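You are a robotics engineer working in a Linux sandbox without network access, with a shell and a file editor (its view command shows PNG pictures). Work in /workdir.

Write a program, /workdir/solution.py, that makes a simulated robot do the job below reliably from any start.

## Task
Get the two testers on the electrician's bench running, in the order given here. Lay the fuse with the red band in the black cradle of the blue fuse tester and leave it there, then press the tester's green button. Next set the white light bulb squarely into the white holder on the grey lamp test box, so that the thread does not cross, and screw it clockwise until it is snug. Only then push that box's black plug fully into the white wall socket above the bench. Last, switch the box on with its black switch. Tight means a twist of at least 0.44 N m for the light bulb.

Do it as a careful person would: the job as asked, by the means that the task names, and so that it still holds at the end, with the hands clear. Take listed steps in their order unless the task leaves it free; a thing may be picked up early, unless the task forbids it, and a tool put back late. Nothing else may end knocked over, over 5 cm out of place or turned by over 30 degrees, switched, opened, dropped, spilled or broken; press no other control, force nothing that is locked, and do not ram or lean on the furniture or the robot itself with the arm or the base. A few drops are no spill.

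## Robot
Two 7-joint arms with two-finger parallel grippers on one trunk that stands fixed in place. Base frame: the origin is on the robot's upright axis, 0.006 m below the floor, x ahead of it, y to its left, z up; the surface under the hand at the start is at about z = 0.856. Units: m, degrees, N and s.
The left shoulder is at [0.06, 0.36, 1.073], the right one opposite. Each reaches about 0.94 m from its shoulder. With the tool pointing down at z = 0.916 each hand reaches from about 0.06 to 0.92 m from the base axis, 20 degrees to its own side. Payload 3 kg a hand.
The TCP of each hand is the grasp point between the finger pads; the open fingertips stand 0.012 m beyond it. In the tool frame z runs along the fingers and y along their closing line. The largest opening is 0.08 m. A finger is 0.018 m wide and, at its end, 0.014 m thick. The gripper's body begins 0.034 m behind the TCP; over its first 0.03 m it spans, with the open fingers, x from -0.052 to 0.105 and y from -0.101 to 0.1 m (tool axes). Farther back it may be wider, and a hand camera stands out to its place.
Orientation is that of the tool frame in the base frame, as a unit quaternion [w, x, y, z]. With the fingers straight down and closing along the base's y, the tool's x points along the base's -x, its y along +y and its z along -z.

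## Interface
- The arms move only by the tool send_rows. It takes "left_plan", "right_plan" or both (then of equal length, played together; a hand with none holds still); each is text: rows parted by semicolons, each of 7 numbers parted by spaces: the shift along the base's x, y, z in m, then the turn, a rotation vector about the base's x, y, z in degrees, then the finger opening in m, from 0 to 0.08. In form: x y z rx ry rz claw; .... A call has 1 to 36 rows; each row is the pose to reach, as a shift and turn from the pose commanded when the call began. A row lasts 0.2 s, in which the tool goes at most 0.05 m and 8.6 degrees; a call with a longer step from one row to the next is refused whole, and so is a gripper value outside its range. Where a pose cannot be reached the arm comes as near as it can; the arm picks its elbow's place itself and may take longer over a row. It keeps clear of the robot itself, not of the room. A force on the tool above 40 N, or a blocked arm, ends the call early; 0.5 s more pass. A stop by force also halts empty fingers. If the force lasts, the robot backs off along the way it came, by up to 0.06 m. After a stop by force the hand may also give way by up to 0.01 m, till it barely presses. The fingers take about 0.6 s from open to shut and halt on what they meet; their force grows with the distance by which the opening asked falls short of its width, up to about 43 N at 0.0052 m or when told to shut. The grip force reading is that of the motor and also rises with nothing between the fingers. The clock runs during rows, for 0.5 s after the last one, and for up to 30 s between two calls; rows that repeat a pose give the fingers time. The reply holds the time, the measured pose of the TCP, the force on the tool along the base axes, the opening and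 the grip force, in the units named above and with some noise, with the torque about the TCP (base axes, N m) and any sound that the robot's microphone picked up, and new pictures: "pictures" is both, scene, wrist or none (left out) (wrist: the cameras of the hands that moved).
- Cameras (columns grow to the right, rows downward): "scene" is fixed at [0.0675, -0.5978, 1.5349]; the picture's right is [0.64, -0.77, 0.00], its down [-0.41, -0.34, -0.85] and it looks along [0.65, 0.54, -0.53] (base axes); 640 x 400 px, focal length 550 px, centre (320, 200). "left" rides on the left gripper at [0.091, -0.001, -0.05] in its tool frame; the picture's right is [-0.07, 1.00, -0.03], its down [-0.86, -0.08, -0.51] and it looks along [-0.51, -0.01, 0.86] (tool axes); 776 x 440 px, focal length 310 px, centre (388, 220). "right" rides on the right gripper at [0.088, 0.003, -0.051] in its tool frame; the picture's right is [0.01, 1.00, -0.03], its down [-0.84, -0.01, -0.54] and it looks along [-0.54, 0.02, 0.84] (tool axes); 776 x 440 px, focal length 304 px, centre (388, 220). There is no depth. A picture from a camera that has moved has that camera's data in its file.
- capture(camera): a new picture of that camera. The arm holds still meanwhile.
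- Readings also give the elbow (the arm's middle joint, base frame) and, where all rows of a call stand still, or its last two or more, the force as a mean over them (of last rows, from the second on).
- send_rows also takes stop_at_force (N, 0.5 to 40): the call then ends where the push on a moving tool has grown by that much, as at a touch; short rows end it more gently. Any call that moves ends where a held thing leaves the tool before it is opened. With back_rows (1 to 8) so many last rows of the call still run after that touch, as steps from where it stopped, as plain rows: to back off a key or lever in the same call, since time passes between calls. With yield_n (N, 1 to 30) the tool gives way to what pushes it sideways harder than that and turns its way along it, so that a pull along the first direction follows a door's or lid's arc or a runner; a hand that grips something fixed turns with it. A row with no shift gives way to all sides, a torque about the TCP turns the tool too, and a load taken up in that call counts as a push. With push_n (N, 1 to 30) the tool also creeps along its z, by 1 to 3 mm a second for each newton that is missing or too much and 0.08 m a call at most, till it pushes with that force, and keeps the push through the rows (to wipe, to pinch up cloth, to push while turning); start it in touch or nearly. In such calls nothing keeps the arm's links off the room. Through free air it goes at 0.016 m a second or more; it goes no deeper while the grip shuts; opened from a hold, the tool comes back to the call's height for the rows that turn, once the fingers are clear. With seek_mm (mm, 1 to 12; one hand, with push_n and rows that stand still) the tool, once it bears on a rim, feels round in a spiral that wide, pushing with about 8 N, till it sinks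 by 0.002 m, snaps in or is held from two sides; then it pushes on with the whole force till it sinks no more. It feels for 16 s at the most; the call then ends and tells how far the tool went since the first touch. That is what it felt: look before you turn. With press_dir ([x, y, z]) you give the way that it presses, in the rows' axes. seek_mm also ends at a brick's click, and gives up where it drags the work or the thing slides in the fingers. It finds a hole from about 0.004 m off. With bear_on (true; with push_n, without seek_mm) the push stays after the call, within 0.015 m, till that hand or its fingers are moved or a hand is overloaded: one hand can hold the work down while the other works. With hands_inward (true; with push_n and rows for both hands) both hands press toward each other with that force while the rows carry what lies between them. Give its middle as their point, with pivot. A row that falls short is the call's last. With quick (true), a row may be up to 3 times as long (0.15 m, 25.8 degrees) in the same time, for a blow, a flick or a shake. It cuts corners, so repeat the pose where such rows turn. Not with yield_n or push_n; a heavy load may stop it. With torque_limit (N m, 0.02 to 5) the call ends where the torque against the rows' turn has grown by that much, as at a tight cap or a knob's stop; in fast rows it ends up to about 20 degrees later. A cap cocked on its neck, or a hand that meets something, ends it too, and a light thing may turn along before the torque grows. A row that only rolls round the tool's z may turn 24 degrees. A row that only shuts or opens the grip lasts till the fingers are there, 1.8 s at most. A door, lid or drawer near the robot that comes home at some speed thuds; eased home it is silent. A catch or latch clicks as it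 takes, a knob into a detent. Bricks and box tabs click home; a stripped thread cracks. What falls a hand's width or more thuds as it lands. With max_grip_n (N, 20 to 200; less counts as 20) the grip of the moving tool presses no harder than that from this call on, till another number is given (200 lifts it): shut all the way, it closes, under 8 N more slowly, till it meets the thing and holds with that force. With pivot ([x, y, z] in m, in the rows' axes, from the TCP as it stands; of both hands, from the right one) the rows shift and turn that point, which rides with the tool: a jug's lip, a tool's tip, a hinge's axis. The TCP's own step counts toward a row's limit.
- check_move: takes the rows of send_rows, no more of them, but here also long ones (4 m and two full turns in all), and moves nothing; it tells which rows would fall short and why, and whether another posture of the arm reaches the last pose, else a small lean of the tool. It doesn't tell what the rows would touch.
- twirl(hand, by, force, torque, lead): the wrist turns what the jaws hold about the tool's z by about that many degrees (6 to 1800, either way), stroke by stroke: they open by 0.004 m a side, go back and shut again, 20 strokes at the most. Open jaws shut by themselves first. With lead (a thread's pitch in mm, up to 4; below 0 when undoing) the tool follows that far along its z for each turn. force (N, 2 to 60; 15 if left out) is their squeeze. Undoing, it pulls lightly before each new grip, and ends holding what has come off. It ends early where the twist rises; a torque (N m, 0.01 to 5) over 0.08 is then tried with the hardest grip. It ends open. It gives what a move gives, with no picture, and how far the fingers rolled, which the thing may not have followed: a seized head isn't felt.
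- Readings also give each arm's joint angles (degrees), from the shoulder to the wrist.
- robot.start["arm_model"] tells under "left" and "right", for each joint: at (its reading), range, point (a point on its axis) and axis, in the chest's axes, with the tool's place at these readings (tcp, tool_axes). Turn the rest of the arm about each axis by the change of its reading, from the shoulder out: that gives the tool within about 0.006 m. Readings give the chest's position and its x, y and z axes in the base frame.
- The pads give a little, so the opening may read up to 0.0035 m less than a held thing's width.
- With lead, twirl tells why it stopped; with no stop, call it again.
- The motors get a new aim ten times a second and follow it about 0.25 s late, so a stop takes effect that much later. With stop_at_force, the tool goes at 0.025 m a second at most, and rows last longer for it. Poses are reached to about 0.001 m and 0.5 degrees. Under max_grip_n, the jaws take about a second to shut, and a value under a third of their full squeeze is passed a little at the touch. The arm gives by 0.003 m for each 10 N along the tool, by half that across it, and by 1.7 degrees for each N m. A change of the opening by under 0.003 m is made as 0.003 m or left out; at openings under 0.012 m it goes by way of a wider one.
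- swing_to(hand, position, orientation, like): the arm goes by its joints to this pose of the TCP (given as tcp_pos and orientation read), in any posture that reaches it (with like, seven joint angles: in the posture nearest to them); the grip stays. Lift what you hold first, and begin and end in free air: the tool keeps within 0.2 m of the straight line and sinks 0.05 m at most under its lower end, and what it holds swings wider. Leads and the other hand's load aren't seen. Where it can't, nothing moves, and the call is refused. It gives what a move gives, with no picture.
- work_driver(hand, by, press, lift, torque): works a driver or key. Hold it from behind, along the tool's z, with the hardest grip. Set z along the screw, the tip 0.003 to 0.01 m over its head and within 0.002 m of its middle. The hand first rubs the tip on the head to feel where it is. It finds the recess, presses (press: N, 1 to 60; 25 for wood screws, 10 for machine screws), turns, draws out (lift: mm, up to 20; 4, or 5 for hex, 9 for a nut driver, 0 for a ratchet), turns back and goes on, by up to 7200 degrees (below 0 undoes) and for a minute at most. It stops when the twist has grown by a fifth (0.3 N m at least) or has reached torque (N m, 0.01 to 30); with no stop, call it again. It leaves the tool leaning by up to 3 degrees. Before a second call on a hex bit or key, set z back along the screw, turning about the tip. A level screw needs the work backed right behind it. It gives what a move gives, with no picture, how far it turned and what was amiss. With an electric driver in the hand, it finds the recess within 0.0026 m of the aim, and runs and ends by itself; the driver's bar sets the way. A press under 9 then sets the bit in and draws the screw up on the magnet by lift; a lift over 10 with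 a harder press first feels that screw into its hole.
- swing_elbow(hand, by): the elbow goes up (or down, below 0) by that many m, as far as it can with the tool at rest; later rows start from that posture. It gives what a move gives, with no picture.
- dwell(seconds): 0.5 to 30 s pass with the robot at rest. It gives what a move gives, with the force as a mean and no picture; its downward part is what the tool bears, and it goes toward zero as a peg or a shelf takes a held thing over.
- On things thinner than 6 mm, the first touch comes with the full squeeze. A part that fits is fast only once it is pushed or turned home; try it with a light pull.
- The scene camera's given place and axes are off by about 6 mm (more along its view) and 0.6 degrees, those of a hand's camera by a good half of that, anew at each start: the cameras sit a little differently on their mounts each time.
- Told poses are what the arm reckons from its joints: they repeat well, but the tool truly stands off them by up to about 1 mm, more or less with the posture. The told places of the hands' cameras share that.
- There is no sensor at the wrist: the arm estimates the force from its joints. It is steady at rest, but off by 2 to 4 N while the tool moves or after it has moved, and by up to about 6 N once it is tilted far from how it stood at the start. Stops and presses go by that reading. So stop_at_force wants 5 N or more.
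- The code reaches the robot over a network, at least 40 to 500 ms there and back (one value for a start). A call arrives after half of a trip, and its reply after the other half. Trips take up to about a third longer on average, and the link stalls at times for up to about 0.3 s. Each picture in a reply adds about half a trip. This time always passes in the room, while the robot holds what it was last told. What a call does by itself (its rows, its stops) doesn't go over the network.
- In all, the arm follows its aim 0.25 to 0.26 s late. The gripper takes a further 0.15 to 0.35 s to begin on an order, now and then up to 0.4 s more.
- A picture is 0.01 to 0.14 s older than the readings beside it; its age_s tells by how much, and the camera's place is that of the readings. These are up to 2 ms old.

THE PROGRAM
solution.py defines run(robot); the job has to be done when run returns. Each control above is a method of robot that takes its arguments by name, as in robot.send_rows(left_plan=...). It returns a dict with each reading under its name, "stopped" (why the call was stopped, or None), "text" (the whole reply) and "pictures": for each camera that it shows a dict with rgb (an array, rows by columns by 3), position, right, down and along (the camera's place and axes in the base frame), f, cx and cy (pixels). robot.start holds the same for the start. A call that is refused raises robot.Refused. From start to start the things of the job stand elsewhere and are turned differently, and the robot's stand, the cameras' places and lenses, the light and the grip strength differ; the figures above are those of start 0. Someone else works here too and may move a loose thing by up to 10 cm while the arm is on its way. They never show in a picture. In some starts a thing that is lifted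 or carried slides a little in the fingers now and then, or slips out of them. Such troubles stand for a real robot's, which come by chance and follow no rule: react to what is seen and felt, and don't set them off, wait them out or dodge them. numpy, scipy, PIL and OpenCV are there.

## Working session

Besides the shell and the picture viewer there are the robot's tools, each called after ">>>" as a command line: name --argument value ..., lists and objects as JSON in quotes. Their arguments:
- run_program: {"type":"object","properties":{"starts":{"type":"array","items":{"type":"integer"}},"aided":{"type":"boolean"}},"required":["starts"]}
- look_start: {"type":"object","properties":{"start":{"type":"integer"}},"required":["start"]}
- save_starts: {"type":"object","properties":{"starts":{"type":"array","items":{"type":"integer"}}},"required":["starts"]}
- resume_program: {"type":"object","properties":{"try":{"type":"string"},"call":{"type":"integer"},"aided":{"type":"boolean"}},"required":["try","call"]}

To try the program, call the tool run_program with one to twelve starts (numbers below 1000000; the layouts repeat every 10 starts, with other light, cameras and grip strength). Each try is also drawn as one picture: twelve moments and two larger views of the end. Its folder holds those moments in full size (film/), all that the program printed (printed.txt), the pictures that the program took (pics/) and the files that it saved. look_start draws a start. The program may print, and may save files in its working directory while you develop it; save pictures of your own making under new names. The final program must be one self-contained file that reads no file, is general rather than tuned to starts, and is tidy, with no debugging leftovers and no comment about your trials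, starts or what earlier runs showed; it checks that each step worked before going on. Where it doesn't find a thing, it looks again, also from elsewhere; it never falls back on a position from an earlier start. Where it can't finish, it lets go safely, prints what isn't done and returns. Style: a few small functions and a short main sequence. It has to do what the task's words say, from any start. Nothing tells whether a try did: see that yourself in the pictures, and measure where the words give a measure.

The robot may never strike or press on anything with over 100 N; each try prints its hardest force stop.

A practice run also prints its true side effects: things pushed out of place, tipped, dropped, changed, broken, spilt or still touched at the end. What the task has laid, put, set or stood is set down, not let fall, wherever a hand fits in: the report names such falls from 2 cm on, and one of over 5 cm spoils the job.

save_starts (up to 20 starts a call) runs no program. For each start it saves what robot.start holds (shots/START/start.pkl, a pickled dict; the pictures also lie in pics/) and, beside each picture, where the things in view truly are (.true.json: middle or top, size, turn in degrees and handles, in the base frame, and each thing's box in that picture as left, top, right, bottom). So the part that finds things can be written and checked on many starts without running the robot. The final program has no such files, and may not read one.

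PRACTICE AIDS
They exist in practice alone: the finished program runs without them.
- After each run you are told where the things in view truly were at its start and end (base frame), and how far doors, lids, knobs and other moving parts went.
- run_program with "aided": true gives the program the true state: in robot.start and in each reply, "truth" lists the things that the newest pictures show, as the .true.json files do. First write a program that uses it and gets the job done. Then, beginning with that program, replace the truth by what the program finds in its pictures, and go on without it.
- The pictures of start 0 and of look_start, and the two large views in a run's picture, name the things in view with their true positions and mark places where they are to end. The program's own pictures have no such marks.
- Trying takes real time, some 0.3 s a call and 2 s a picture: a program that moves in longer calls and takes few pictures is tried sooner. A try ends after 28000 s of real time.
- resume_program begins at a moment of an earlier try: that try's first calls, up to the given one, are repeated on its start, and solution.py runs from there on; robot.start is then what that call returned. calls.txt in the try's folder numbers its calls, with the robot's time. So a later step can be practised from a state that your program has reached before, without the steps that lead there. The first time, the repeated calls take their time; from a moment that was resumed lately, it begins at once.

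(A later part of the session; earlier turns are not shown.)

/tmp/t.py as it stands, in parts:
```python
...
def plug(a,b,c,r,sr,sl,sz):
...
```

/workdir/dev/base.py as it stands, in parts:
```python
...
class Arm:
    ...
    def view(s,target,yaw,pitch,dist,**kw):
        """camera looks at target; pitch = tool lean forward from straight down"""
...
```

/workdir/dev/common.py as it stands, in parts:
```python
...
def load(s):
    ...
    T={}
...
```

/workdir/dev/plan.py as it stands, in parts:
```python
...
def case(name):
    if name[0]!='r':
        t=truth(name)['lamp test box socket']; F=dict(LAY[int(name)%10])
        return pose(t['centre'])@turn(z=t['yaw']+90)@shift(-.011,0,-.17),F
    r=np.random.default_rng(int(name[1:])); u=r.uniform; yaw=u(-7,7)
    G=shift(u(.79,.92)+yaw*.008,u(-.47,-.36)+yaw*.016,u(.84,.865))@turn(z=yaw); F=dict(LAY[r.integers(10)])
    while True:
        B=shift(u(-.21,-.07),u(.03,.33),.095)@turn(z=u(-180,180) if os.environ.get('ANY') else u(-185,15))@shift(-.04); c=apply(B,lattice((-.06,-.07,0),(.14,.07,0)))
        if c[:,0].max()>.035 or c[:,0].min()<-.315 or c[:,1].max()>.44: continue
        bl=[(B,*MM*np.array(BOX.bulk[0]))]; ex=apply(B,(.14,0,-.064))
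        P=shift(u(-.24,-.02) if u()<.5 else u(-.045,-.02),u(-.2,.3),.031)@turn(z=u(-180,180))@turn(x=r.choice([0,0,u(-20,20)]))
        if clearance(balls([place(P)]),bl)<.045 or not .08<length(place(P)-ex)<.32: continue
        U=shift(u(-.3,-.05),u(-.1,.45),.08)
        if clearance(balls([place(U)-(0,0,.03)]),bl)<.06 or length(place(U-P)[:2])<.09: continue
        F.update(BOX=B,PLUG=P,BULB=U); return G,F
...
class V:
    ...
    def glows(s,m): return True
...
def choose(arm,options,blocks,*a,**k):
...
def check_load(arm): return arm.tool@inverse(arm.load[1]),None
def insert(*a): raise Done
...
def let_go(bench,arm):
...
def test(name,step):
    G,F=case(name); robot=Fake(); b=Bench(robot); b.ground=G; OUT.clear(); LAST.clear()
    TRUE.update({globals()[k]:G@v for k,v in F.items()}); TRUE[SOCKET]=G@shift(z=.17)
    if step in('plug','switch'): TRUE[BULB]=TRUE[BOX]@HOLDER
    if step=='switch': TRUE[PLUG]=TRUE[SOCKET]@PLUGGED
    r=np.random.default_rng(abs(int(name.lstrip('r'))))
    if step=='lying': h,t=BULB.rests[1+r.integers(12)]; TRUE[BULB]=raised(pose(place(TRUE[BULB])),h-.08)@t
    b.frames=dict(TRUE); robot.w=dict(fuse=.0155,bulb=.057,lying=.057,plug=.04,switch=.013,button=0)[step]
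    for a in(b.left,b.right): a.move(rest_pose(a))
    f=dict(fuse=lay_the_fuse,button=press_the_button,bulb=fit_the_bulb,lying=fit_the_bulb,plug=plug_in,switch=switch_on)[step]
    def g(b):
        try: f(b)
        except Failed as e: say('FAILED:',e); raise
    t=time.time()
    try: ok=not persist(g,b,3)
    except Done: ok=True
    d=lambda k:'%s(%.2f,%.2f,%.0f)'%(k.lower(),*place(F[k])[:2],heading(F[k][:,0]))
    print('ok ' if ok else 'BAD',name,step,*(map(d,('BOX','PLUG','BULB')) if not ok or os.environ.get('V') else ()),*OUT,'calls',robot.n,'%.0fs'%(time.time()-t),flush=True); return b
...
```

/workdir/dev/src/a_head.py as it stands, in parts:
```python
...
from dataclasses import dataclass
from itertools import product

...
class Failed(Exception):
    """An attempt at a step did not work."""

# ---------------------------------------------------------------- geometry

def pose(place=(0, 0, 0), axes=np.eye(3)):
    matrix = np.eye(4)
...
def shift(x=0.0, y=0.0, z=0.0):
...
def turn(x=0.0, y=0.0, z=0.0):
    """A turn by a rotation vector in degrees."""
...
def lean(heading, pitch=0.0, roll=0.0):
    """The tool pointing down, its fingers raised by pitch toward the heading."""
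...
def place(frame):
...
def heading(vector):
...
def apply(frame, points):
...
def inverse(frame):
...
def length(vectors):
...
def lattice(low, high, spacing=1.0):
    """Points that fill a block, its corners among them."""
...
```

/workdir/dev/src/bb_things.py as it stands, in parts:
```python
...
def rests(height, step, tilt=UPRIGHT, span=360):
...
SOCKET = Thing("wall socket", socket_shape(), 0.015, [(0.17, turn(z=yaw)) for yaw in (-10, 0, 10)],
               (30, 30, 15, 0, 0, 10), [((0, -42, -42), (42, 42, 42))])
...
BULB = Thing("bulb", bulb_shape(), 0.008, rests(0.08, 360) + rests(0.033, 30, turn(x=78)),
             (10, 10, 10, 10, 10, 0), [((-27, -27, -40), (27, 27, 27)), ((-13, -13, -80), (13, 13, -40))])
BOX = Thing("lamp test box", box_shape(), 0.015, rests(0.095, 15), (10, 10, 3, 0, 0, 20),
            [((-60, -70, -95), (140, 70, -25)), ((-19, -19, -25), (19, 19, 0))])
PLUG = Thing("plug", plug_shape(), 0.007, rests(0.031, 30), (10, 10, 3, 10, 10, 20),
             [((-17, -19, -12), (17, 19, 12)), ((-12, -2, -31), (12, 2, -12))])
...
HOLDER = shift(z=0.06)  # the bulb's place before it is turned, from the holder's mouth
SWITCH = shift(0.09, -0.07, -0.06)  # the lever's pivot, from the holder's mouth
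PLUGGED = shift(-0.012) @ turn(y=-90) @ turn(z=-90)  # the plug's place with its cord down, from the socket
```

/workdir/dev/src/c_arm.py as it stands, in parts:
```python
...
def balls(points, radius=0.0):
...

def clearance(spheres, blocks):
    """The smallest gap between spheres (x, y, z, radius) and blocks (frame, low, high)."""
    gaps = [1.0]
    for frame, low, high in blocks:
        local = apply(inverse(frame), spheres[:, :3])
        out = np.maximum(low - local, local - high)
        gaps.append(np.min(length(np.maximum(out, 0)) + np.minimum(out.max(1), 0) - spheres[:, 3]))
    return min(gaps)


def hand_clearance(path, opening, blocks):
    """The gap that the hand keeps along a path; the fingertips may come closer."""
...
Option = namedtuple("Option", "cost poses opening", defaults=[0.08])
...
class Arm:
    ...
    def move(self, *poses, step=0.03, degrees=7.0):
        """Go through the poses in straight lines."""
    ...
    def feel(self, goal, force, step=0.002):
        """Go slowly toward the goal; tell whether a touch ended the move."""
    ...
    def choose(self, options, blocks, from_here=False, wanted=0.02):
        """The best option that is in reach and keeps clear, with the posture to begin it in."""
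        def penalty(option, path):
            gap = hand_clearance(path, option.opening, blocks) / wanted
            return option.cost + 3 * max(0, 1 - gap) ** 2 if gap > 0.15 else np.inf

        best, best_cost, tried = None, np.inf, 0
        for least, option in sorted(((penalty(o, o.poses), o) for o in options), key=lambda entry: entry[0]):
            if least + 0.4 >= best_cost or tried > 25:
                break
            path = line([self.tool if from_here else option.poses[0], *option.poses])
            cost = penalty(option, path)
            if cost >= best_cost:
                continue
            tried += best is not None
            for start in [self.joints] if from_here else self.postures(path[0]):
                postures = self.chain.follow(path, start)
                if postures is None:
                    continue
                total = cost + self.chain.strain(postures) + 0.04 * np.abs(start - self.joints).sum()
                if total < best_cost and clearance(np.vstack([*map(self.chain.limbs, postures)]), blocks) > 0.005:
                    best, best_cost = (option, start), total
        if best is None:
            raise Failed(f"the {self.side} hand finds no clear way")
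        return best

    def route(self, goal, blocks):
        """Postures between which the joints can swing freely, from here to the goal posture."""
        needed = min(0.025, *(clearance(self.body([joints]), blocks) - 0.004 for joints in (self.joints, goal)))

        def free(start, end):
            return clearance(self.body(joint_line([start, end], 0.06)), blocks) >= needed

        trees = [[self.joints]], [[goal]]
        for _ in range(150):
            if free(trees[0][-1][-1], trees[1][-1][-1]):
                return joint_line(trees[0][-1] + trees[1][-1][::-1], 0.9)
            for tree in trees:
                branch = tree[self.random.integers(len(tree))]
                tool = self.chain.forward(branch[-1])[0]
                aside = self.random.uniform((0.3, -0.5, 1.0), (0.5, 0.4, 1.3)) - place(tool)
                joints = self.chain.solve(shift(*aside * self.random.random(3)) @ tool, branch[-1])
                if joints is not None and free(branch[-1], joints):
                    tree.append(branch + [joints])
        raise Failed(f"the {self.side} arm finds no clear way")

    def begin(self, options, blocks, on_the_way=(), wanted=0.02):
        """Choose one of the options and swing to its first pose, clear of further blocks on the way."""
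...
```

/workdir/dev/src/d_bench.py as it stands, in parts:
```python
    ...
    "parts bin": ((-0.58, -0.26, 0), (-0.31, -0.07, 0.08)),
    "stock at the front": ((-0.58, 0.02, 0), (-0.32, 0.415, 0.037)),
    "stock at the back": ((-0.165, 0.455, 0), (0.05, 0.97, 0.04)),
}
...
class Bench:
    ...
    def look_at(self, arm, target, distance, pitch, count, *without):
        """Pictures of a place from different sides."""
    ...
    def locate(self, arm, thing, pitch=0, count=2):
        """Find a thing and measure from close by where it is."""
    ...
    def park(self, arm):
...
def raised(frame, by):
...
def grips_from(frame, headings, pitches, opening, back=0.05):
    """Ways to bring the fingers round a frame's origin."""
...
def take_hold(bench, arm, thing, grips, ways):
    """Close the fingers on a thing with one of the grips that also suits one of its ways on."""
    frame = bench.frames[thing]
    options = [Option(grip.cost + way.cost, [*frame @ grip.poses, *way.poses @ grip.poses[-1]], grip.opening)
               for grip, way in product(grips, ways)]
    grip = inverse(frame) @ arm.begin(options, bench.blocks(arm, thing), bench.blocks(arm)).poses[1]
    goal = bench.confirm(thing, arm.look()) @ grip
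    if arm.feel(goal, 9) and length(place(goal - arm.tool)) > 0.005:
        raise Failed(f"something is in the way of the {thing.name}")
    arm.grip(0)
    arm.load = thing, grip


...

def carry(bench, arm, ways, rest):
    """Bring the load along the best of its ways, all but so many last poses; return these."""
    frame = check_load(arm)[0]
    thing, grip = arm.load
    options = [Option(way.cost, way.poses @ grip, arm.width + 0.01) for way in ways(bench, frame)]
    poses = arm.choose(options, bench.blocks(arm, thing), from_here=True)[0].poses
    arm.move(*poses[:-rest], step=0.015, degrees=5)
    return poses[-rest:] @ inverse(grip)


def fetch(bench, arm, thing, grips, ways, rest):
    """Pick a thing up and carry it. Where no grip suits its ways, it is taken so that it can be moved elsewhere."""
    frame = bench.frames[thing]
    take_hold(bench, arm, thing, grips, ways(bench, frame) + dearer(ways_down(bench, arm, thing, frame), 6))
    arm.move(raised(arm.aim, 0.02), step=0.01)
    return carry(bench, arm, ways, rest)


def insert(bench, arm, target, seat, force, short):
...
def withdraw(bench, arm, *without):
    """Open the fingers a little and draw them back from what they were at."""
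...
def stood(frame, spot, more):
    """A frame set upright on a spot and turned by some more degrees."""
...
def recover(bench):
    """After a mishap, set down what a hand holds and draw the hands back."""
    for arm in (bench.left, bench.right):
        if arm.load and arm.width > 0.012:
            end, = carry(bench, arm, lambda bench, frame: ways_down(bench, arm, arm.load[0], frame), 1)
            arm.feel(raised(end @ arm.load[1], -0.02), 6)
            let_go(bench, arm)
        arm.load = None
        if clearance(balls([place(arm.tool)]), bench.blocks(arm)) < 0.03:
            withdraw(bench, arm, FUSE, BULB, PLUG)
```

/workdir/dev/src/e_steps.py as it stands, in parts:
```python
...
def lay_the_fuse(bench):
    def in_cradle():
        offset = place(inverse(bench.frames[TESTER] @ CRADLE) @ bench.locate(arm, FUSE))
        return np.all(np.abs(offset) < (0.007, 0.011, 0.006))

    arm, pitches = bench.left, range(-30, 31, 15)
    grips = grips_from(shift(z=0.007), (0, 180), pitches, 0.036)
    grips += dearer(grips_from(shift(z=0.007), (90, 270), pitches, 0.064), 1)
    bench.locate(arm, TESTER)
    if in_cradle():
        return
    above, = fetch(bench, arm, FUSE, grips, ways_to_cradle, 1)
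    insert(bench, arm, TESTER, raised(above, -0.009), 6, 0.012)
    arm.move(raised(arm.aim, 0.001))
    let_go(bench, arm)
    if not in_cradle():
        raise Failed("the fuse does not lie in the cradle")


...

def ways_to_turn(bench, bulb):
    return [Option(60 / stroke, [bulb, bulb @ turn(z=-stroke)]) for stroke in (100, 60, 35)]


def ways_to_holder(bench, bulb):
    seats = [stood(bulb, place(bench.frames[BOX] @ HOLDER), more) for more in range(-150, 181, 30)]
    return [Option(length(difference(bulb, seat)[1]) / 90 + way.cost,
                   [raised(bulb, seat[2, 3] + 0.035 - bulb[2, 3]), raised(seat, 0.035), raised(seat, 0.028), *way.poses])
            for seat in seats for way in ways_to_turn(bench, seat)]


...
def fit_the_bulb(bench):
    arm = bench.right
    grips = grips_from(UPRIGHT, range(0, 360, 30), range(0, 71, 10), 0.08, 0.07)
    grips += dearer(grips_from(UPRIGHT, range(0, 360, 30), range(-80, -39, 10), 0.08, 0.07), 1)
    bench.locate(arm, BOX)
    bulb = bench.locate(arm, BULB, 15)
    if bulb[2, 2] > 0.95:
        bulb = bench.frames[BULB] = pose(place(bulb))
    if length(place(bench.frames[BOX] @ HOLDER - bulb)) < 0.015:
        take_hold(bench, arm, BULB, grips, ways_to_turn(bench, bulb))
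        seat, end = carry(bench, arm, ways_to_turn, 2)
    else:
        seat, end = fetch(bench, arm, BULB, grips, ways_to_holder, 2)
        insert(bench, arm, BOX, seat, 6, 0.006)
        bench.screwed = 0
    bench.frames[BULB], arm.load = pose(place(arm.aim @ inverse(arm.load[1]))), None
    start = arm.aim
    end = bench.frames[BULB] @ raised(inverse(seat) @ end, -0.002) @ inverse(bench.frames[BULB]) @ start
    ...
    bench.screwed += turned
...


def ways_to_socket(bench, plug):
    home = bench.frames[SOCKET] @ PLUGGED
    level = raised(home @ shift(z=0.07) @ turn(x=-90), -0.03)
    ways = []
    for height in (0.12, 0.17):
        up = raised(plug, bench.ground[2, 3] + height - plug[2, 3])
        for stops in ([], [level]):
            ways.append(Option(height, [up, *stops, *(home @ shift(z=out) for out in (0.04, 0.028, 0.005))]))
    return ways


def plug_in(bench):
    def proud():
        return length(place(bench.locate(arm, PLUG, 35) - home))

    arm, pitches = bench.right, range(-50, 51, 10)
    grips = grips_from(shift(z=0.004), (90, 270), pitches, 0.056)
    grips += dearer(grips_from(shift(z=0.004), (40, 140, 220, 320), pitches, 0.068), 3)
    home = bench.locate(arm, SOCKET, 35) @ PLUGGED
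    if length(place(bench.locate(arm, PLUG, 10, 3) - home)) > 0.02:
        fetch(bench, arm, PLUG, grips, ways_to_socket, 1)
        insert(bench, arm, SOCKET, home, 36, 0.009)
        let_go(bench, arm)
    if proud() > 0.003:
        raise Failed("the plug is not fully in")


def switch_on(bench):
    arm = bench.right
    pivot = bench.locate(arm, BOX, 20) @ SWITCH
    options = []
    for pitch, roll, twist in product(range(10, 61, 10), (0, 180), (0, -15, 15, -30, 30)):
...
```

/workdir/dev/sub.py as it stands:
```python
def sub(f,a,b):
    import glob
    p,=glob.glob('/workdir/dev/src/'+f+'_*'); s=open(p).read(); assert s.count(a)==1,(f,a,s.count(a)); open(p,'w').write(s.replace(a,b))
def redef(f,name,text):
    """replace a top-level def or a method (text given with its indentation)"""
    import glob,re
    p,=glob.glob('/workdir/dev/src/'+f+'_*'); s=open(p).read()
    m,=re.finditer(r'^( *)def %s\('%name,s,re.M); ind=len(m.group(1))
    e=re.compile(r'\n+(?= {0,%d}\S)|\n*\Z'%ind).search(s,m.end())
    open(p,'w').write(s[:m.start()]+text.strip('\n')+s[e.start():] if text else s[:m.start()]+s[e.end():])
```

View /tmp/m.png

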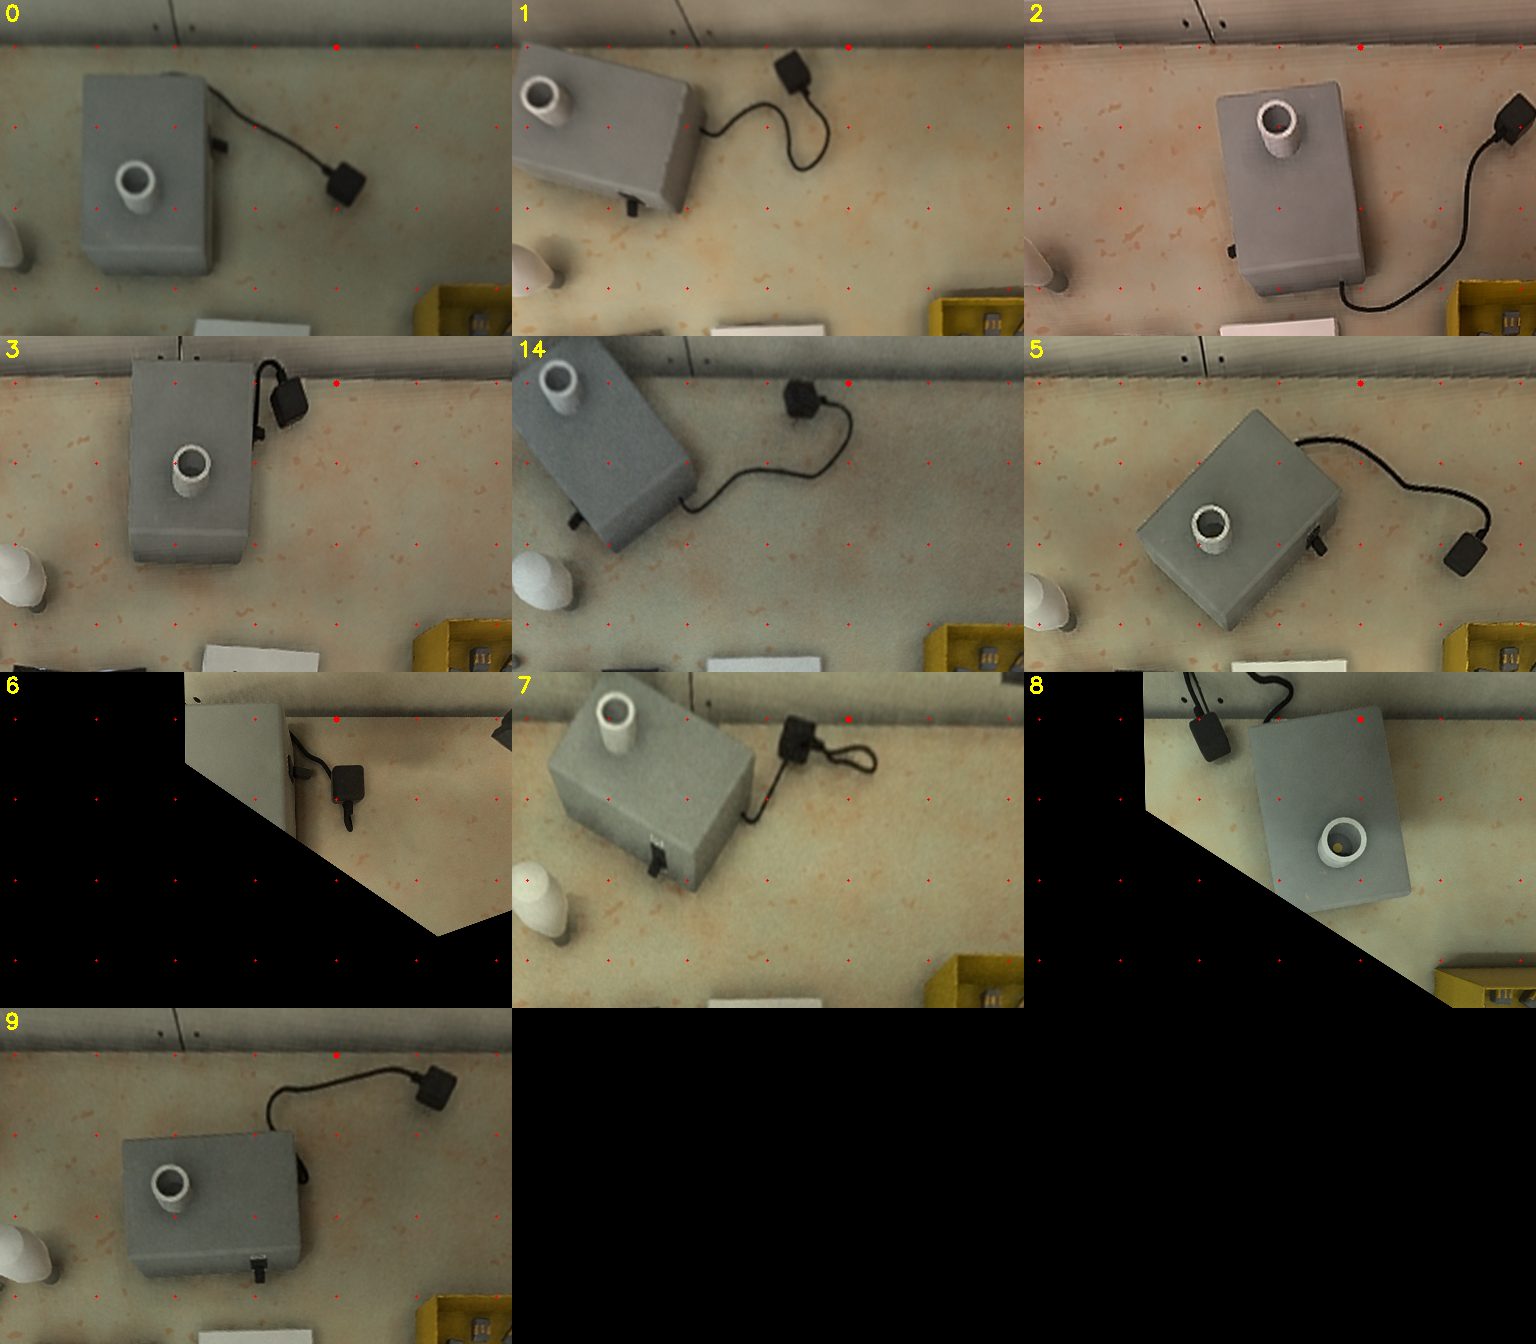

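```bash
cd /workdir && python3 - <<'E'
import sys; sys.path.insert(0,'/workdir/dev')
from sub import *
sub('a','''

# ---------------------------------------------------------------- geometry''','''

class Blocked(Failed):
    """No clear way was found for a move."""


# ---------------------------------------------------------------- geometry''')
sub('c','raise Failed(f"the {self.side} hand finds no clear way")','raise Blocked(f"the {self.side} hand finds no clear way")')
sub('c','raise Failed(f"the {self.side} arm finds no clear way")','raise Blocked(f"the {self.side} arm finds no clear way")')
redef('c','clearance','''
def clearance(spheres, blocks):
    """The smallest gap between spheres (x, y, z, radius) and blocks (frame, low, high)."""
    frames, low, high = map(np.array, zip(*blocks))
    local = frames[:, :3, :3].mT @ (spheres.T[:3] - frames[:, :3, 3:])
    out = np.maximum(low[..., None] - local, local - high[..., None])
    return np.min(np.linalg.norm(np.maximum(out, 0), axis=1) + np.minimum(out.max(1), 0) - spheres[:, 3])
'''.replace('.mT','.swapaxes(1, 2)'))
sub('d','''    "stock at the front": ((-0.58, 0.02, 0), (-0.32, 0.415, 0.037)),
    "stock at the back":''','''    "socket plates": ((-0.58, 0.02, 0), (-0.325, 0.19, 0.028)),
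    "back boxes": ((-0.58, 0.19, 0), (-0.335, 0.415, 0.037)),
    "junction boxes":''')
sub('d','''    frame = bench.frames[thing]
    options = [Option(grip.cost''','''    frame, blocks = bench.frames[thing], bench.blocks(arm, thing)
    grips = [grip for grip in grips if hand_clearance(frame @ grip.poses, grip.opening, blocks) > 0]
    options = [Option(grip.cost''')
sub('d','''arm.begin(options, bench.blocks(arm, thing), bench.blocks(arm))''','''arm.begin(options, blocks, bench.blocks(arm))''')
redef('d','carry','''
def carry(bench, arm, ways, rest):
    """Bring the load along the best of its ways, all but so many last poses; return these."""
    frame = check_load(arm)[0]
    thing, grip = arm.load
    options = [Option(way.cost, way.poses @ grip, arm.width + 0.01) for way in ways(frame)]
    poses = arm.choose(options, bench.blocks(arm, thing), from_here=True)[0].poses
    arm.move(*poses[:-rest], step=0.015, degrees=5)
    return poses[-rest:] @ inverse(grip)
''')
redef('d','fetch','''
def fetch(bench, arm, thing, grips, ways, rest):
    """Pick a thing up and carry it."""
    lifted = raised(bench.frames[thing], 0.012)
    take_hold(bench, arm, thing, grips, [Option(way.cost, [lifted, *way.poses]) for way in ways(lifted)])
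    arm.move(raised(arm.aim, 0.012), step=0.005)
    return carry(bench, arm, ways, rest)
''')
redef('d','ways_down','''
def cord_span(bench, plug):
    return length(apply(plug, (0, -0.05, 0)) - apply(bench.frames[BOX], CORD))


def ways_down(bench, arm, thing, frame):
    """Ways to stand a thing on an open place of the bench."""
    blocks, height, ends = bench.blocks(arm, thing, "bench"), thing.rests[0][0], []
    cord = thing is PLUG and max(cord_span(bench, plug) for plug in (frame, bench.frames[SOCKET] @ PLUGGED))
    for spot in apply(bench.ground, lattice((-0.27, -0.2, 0), (-0.09, 0.8, 0), 0.03)):
        gap = clearance(balls(spot + lattice((0, 0, 0.01), (0, 0, 0.3), 0.1)), blocks)
        for more in (0, -45, 45) if gap > 0.04 else ():
            end = raised(stood(frame, spot, more), height)
            if not cord or cord_span(bench, end) < cord:
                ends.append((5 * length(place(end - frame)) + abs(more) / 45 + 0.2 / gap, end))
    return [Option(cost + 5 * lift, [*stops, raised(end, lift), raised(end, 0.01)])
            for cost, end in sorted(ends, key=lambda entry: entry[0])[:8]
            for lift in (0.015, 0.09) for stops in ways_up(bench, frame, height + lift)]


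def ways_up(bench, frame, height):
    """Ways to a height above the bench: straight, or by way of a place farther from the wall."""
    lows = [pose(-away * bench.ground[:3, 0]) @ frame for away in (0, 0.05, 0.11)]
    return [[low, raised(low, bench.ground[2, 3] + height - low[2, 3])] for low in lows]


def set_down(bench, arm):
    arm.feel(raised(arm.aim, -0.016), 6)
    let_go(bench, arm)
''')
sub('d','''            end, = carry(bench, arm, lambda bench, frame: ways_down(bench, arm, arm.load[0], frame), 1)
            arm.feel(raised(end @ arm.load[1], -0.02), 6)
            let_go(bench, arm)
''','''            carry(bench, arm, partial(ways_down, bench, arm, arm.load[0]), 0)
            set_down(bench, arm)
''')
sub('d','''    arm.move(*poses[:-rest], step=0.015, degrees=5)
    return poses[-rest:] @ inverse(grip)''','''    arm.move(*poses[:len(poses) - rest], step=0.015, degrees=5)
    return poses[len(poses) - rest:] @ inverse(grip)''')
sub('a','from itertools import product','from functools import partial\nfrom itertools import product')
sub('bb','PLUGGED =','CORD = (0.15, 0, -0.07)  # where the cord leaves the box, from the holder\'s mouth\nPLUGGED =')
sub('e','grips, ways_to_cradle, 1','grips, partial(ways_to_cradle, bench), 1')
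sub('e','def ways_to_turn(bench, bulb)','def ways_to_turn(bulb)')
sub('e','ways_to_turn(bench, seat)','ways_to_turn(seat)')
sub('e','ways_to_turn(bench, bulb)','ways_to_turn(bulb)')
sub('e','grips, ways_to_holder, 2','grips, partial(ways_to_holder, bench), 2')
redef('e','ways_to_socket','''
def ways_to_socket(bench, plug):
    home = bench.frames[SOCKET] @ PLUGGED
    level, ways = home @ shift(z=0.09) @ turn(x=-70), []
    swivel = (heading(level[:, 0]) - heading(plug[:, 0])) % 360
    for (low, high), by in product(ways_up(bench, plug, 0.12) + ways_up(bench, plug, 0.17), (swivel, swivel - 360)):
        halfway = stood(plug, place(high + level) / 2, by / 2)
        ways.append(Option(abs(by) / 180 + 5 * length(place(high - plug)),
                           [low, high, halfway, level, home @ shift(z=0.035), home @ shift(z=0.005)]))
    return ways


def plug_grips(rolls):
    """Grips on the plug's sides, on its corners, and on its ends beside the cord."""
    kinds = [(0, 0, (90, 270), 0.054), (2, 0, (40, 140, 220, 320), 0.068),
             (3, 0.016, (0, 180), 0.058), (3, -0.016, (0, 180), 0.058)]
    return [Option(cost + grip.cost + 100 * height + abs(roll) / 8, grip.poses @ turn(x=roll), opening)
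            for (cost, aside, headings, opening), height, roll in product(kinds[:1 + len(rolls)], (0.004, 0.011), rolls)
            for grip in grips_from(shift(aside, 0, height), headings, range(-50, 51, 10), opening)]
''')
redef('e','plug_in','''
def plug_in(bench):
    def proud():
        return length(place(bench.locate(arm, PLUG, 35) - home))

    arm = bench.right
    home = bench.locate(arm, SOCKET, 35) @ PLUGGED
    if length(place(bench.locate(arm, PLUG, 10, 3) - home)) > 0.02:
        try:
            fetch(bench, arm, PLUG, plug_grips([0]), partial(ways_to_socket, bench), 1)
        except Blocked:
            if not arm.load:
                fetch(bench, arm, PLUG, plug_grips([0, -8, 8]), partial(ways_down, bench, arm, PLUG), 0)
                set_down(bench, arm)
            raise
        insert(bench, arm, SOCKET, home, 36, 0.009)
        let_go(bench, arm)
    if proud() > 0.003:
        raise Failed("the plug is not fully in")
''')
redef('e','switch_on','''
def ways_to_switch(pivot):
    """Ways to raise the lever: pinched and turned with the hand, or else hooked with one fingertip."""
    ways = []
    for pitch, roll, twist in product(range(15, 56, 5), (0, 180), (0, -15, 15)):
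        pinch = turn(x=25) @ shift(y=-0.025) @ turn(y=twist) @ turn(x=-25) @ lean(90, pitch, roll)
        poses = [pinch @ shift(z=-0.05), *(turn(x=-up) @ pinch for up in range(0, 37, 9))]
        ways.append(Option(abs(pitch - 40) / 40 + abs(twist) / 10, pivot @ poses, 0.03))
    for side, pitch, roll, finger in product(range(60, 121, 15), (35, 45), (0, 180), (-0.044, 0.044)):
        hook = shift(0, -0.024, -0.017) @ lean(side, pitch) @ shift(0.011, finger, -0.005) @ turn(z=roll)
        poses = [shift(y=-0.01) @ hook @ shift(z=-0.05), hook, shift(0, -0.003, 0.012) @ hook, shift(0, -0.003, 0.024) @ hook]
        ways.append(Option(3 + abs(side - 90) / 40 - pitch / 40, pivot @ poses))
    return ways


def switch_on(bench):
    arm = bench.right
    way = arm.begin(ways_to_switch(bench.locate(arm, BOX, 20) @ SWITCH), bench.blocks(arm))
    arm.feel(way.poses[1], 8)
    if way.opening < 0.08:
        arm.grip(0)
    arm.move(*way.poses[2:], step=0.003, degrees=4)
    withdraw(bench, arm)
    bulb = bench.frames[BOX] @ HOLDER
    views = bench.look_at(arm, place(bulb), 0.25, 20, 2, BULB)
    if not any(view.glows(place(bulb)) for view in views):
        raise Failed("the bulb does not light")
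    bench.park(arm)
''')
E
(python3 dev/plan.py plug 0 1 2 3 4 5 6 7 8 9 19 > /tmp/p1.txt 2>&1 & python3 dev/plan.py switch 0 1 2 3 4 5 6 7 8 9 19 13 23 18 14 > /tmp/p2.txt 2>&1;  python3 dev/plan.py plug 13 23 18 14 >> /tmp/p2.txt 2>&1; wait); cat /tmp/p1.txt /tmp/p2.txt | sed 's/FAILED: the right hand finds no clear way/BLK/g'
```

```text
Still running in the background as job /tmp/bash_jobs.1000/56b1ba3946b3 (pid 3482).
```

```bash
cat /tmp/p1.txt /tmp/p2.txt | sed 's/FAILED: the right hand finds no clear way/BLK/g'
```

```text
ok  0 plug [c2.1 62/20/+0.3>7/70/-0.9 gap27 o54 n9 11s] [c1.2 62/20/+0.3>7/70/-0.9 gap27 o50 n6 0s] calls 25 12s
ok  1 plug [c3.5 29/40/+0.6>29/40/+0.6 gap14 o54 n7 1s] [c2.1 29/40/+0.6>29/40/+0.6 gap45 o50 n4 0s] put [-0.14  0.01] -59 BLK [c3.5 159/20/+0.3>14/77/-0.6 gap27 o68 n9 29s] [c0.6 159/20/+0.3>14/77/-0.6 gap27 o50 n6 0s] calls 58 34s
ok  2 plug [c1.9 -51/0/-0.0>-51/0/-0.0 gap55 o54 n7 10s] [c1.5 -51/0/-0.0>-51/0/-0.0 gap58 o50 n4 0s] put [-0.12 -0.17] -135 BLK [c3.9 79/30/-0.5>18/71/+0.6 gap21 o68 n9 2s] [c0.7 79/30/-0.5>18/71/+0.6 gap21 o50 n6 0s] calls 55 16s
ok  3 plug [c5.1 39/31/+0.5>39/31/+0.5 gap4 o54 n7 0s] [c2.2 39/31/+0.5>39/31/+0.5 gap16 o50 n4 0s] put [-0.14 -0.02] 116 BLK [c3.9 -27/10/-0.2>5/84/+0.6 gap21 o68 n9 42s] [c1.2 -27/10/-0.2>5/84/+0.6 gap21 o50 n6 0s] calls 69 47s
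BAD 4 plug box(-0.06,0.33,-141) plug(-0.02,0.06,14) bulb(-0.27,0.36,-5) [c6.0 1/21/-0.3>1/21/-0.3 gap16 o68 n7 3s] [c2.1 1/21/-0.3>1/21/-0.3 gap41 o50 n4 0s] put [-0.14  0.01] 14 BLK [c1.9 109/0/-0.0>109/0/-0.0 gap41 o54 n7 9s] [c1.5 109/0/+0.0>109/0/-0.0 gap41 o50 n4 0s] put [-0.14  0.01] 14 BLK [c1.9 109/0/+0.0>109/0/-0.0 gap41 o54 n7 9s] [c1.5 109/0/-0.0>109/0/-0.0 gap41 o50 n4 0s] put [-0.14  0.01] 14 BLK calls 119 225s
ok  5 plug [c4.1 8/20/+0.3>-20/77/-0.6 gap18 o68 n9 11s] [c1.2 8/20/+0.3>-20/77/-0.6 gap23 o50 n6 0s] calls 38 12s
ok  6 plug [c4.9 90/8/-0.0>45/8/-0.0 gap9 o54 n7 2s] [c3.5 90/8/+0.0>45/8/-0.0 gap18 o50 n4 0s] put [-0.09 -0.05] -133 BLK [c3.6 85/20/+0.3>14/77/-0.6 gap15 o68 n9 1s] [c0.7 85/20/+0.3>14/77/-0.6 gap15 o50 n6 0s] calls 46 8s
ok  7 plug [c7.4 3/31/-0.5>3/31/-0.5 gap12 o58 n7 1s] [c2.2 3/31/-0.5>3/31/-0.5 gap16 o50 n4 0s] put [-0.14 -0.02] -18 BLK [c3.0 -103/20/-0.3>5/70/+0.9 gap10 o54 n9 47s] [c2.1 -103/20/-0.3>5/70/+0.9 gap10 o50 n6 0s] calls 62 50s
BAD 8 plug box(-0.17,0.04,10) plug(-0.03,0.18,115) bulb(-0.26,0.40,2) BLK BLK BLK calls 58 4s
ok  9 plug [c4.5 21/30/-0.5>30/71/+0.6 gap17 o68 n9 5s] [c1.3 21/30/-0.5>30/71/+0.6 gap17 o50 n6 0s] calls 25 6s
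ok  0 switch [c0.1 97/45/+0.7>97/9/+0.2 gap13 o30 n6 0s] calls 34 2s
ok  1 switch [c0.0 -17/40/+0.6>-17/4/+0.1 gap14 o30 n6 0s] calls 45 2s
ok  2 switch [c0.1 -88/35/+0.6>92/1/-0.0 gap10 o30 n6 0s] calls 30 1s
BAD 3 switch box(-0.16,0.19,-1) plug(-0.03,0.07,116) bulb(-0.27,0.38,3) BLK BLK BLK calls 21 2s
ok  4 switch [c0.2 -46/50/+0.8>-46/14/+0.2 gap10 o30 n6 0s] calls 50 2s
BAD 5 switch box(-0.21,0.18,-44) plug(-0.22,-0.12,52) bulb(-0.29,0.38,4) [c0.1 42/45/+0.7>42/9/+0.2 gap17 o30 n6 0s] FAILED: the right arm finds no clear way [c0.1 42/45/+0.7>42/9/+0.2 gap17 o30 n6 0s] FAILED: the right arm finds no clear way FAILED: the right arm finds no clear way calls 48 10s
BAD 6 switch box(-0.16,0.12,2) plug(-0.08,-0.01,-88) bulb(-0.27,0.40,2) BLK BLK BLK calls 26 2s
ok  7 switch [c0.1 -27/45/+0.7>-27/9/+0.2 gap17 o30 n6 0s] calls 42 1s
BAD 8 switch box(-0.17,0.04,10) plug(-0.03,0.18,115) bulb(-0.26,0.40,2) BLK BLK BLK calls 21 2s
ok  9 switch [c0.2 10/30/+0.5>-170/6/-0.1 gap7 o30 n6 0s] calls 34 1s
ok  19 switch [c0.2 10/30/+0.5>-170/6/-0.1 gap7 o30 n6 0s] calls 40 2s
BAD 13 switch box(-0.16,0.19,-1) plug(-0.03,0.07,116) bulb(-0.27,0.38,3) BLK BLK BLK calls 21 2s
BAD 23 switch box(-0.16,0.19,-1) plug(-0.03,0.07,116) bulb(-0.27,0.38,3) BLK BLK BLK calls 27 1s
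ok  18 switch [c2.1 98/35/+0.6>98/35/+0.6 gap5 o80 n4 0s] calls 26 1s
ok  14 switch [c0.2 -46/50/+0.8>-46/14/+0.2 gap10 o30 n6 0s] calls 46 2s
ok  13 plug [c5.1 39/31/+0.5>39/31/+0.5 gap4 o54 n7 1s] [c2.2 39/31/+0.5>39/31/+0.5 gap16 o50 n4 0s] put [-0.14 -0.02] 116 BLK [c2.5 23/30/+0.5>-3/60/-0.9 gap24 o54 n9 14s] [c1.3 23/30/+0.5>-3/60/-0.9 gap24 o50 n6 0s] calls 53 17s
ok  23 plug [c5.1 39/31/+0.5>39/31/+0.5 gap4 o54 n7 1s] [c2.2 39/31/+0.5>39/31/+0.5 gap16 o50 n4 0s] put [-0.14 -0.02] 116 BLK [c3.1 23/20/-0.3>-3/70/+0.9 gap13 o54 n9 25s] [c1.5 23/20/-0.3>-3/70/+0.9 gap13 o50 n6 0s] calls 66 29s
BAD 18 plug box(-0.17,0.04,10) plug(-0.03,0.18,115) bulb(-0.26,0.40,2) FAILED: the right arm finds no clear way BLK BLK calls 73 11s
ok  14 plug [c6.0 1/21/-0.3>1/21/-0.3 gap16 o68 n7 1s] [c2.1 1/21/-0.3>1/21/-0.3 gap41 o50 n4 0s] put [-0.14  0.01] 14 BLK [c5.0 -21/20/-0.3>-11/77/+0.6 gap5 o68 n9 83s] [c2.1 -21/20/-0.3>-11/77/+0.6 gap5 o50 n6 0s] calls 65 87s
```

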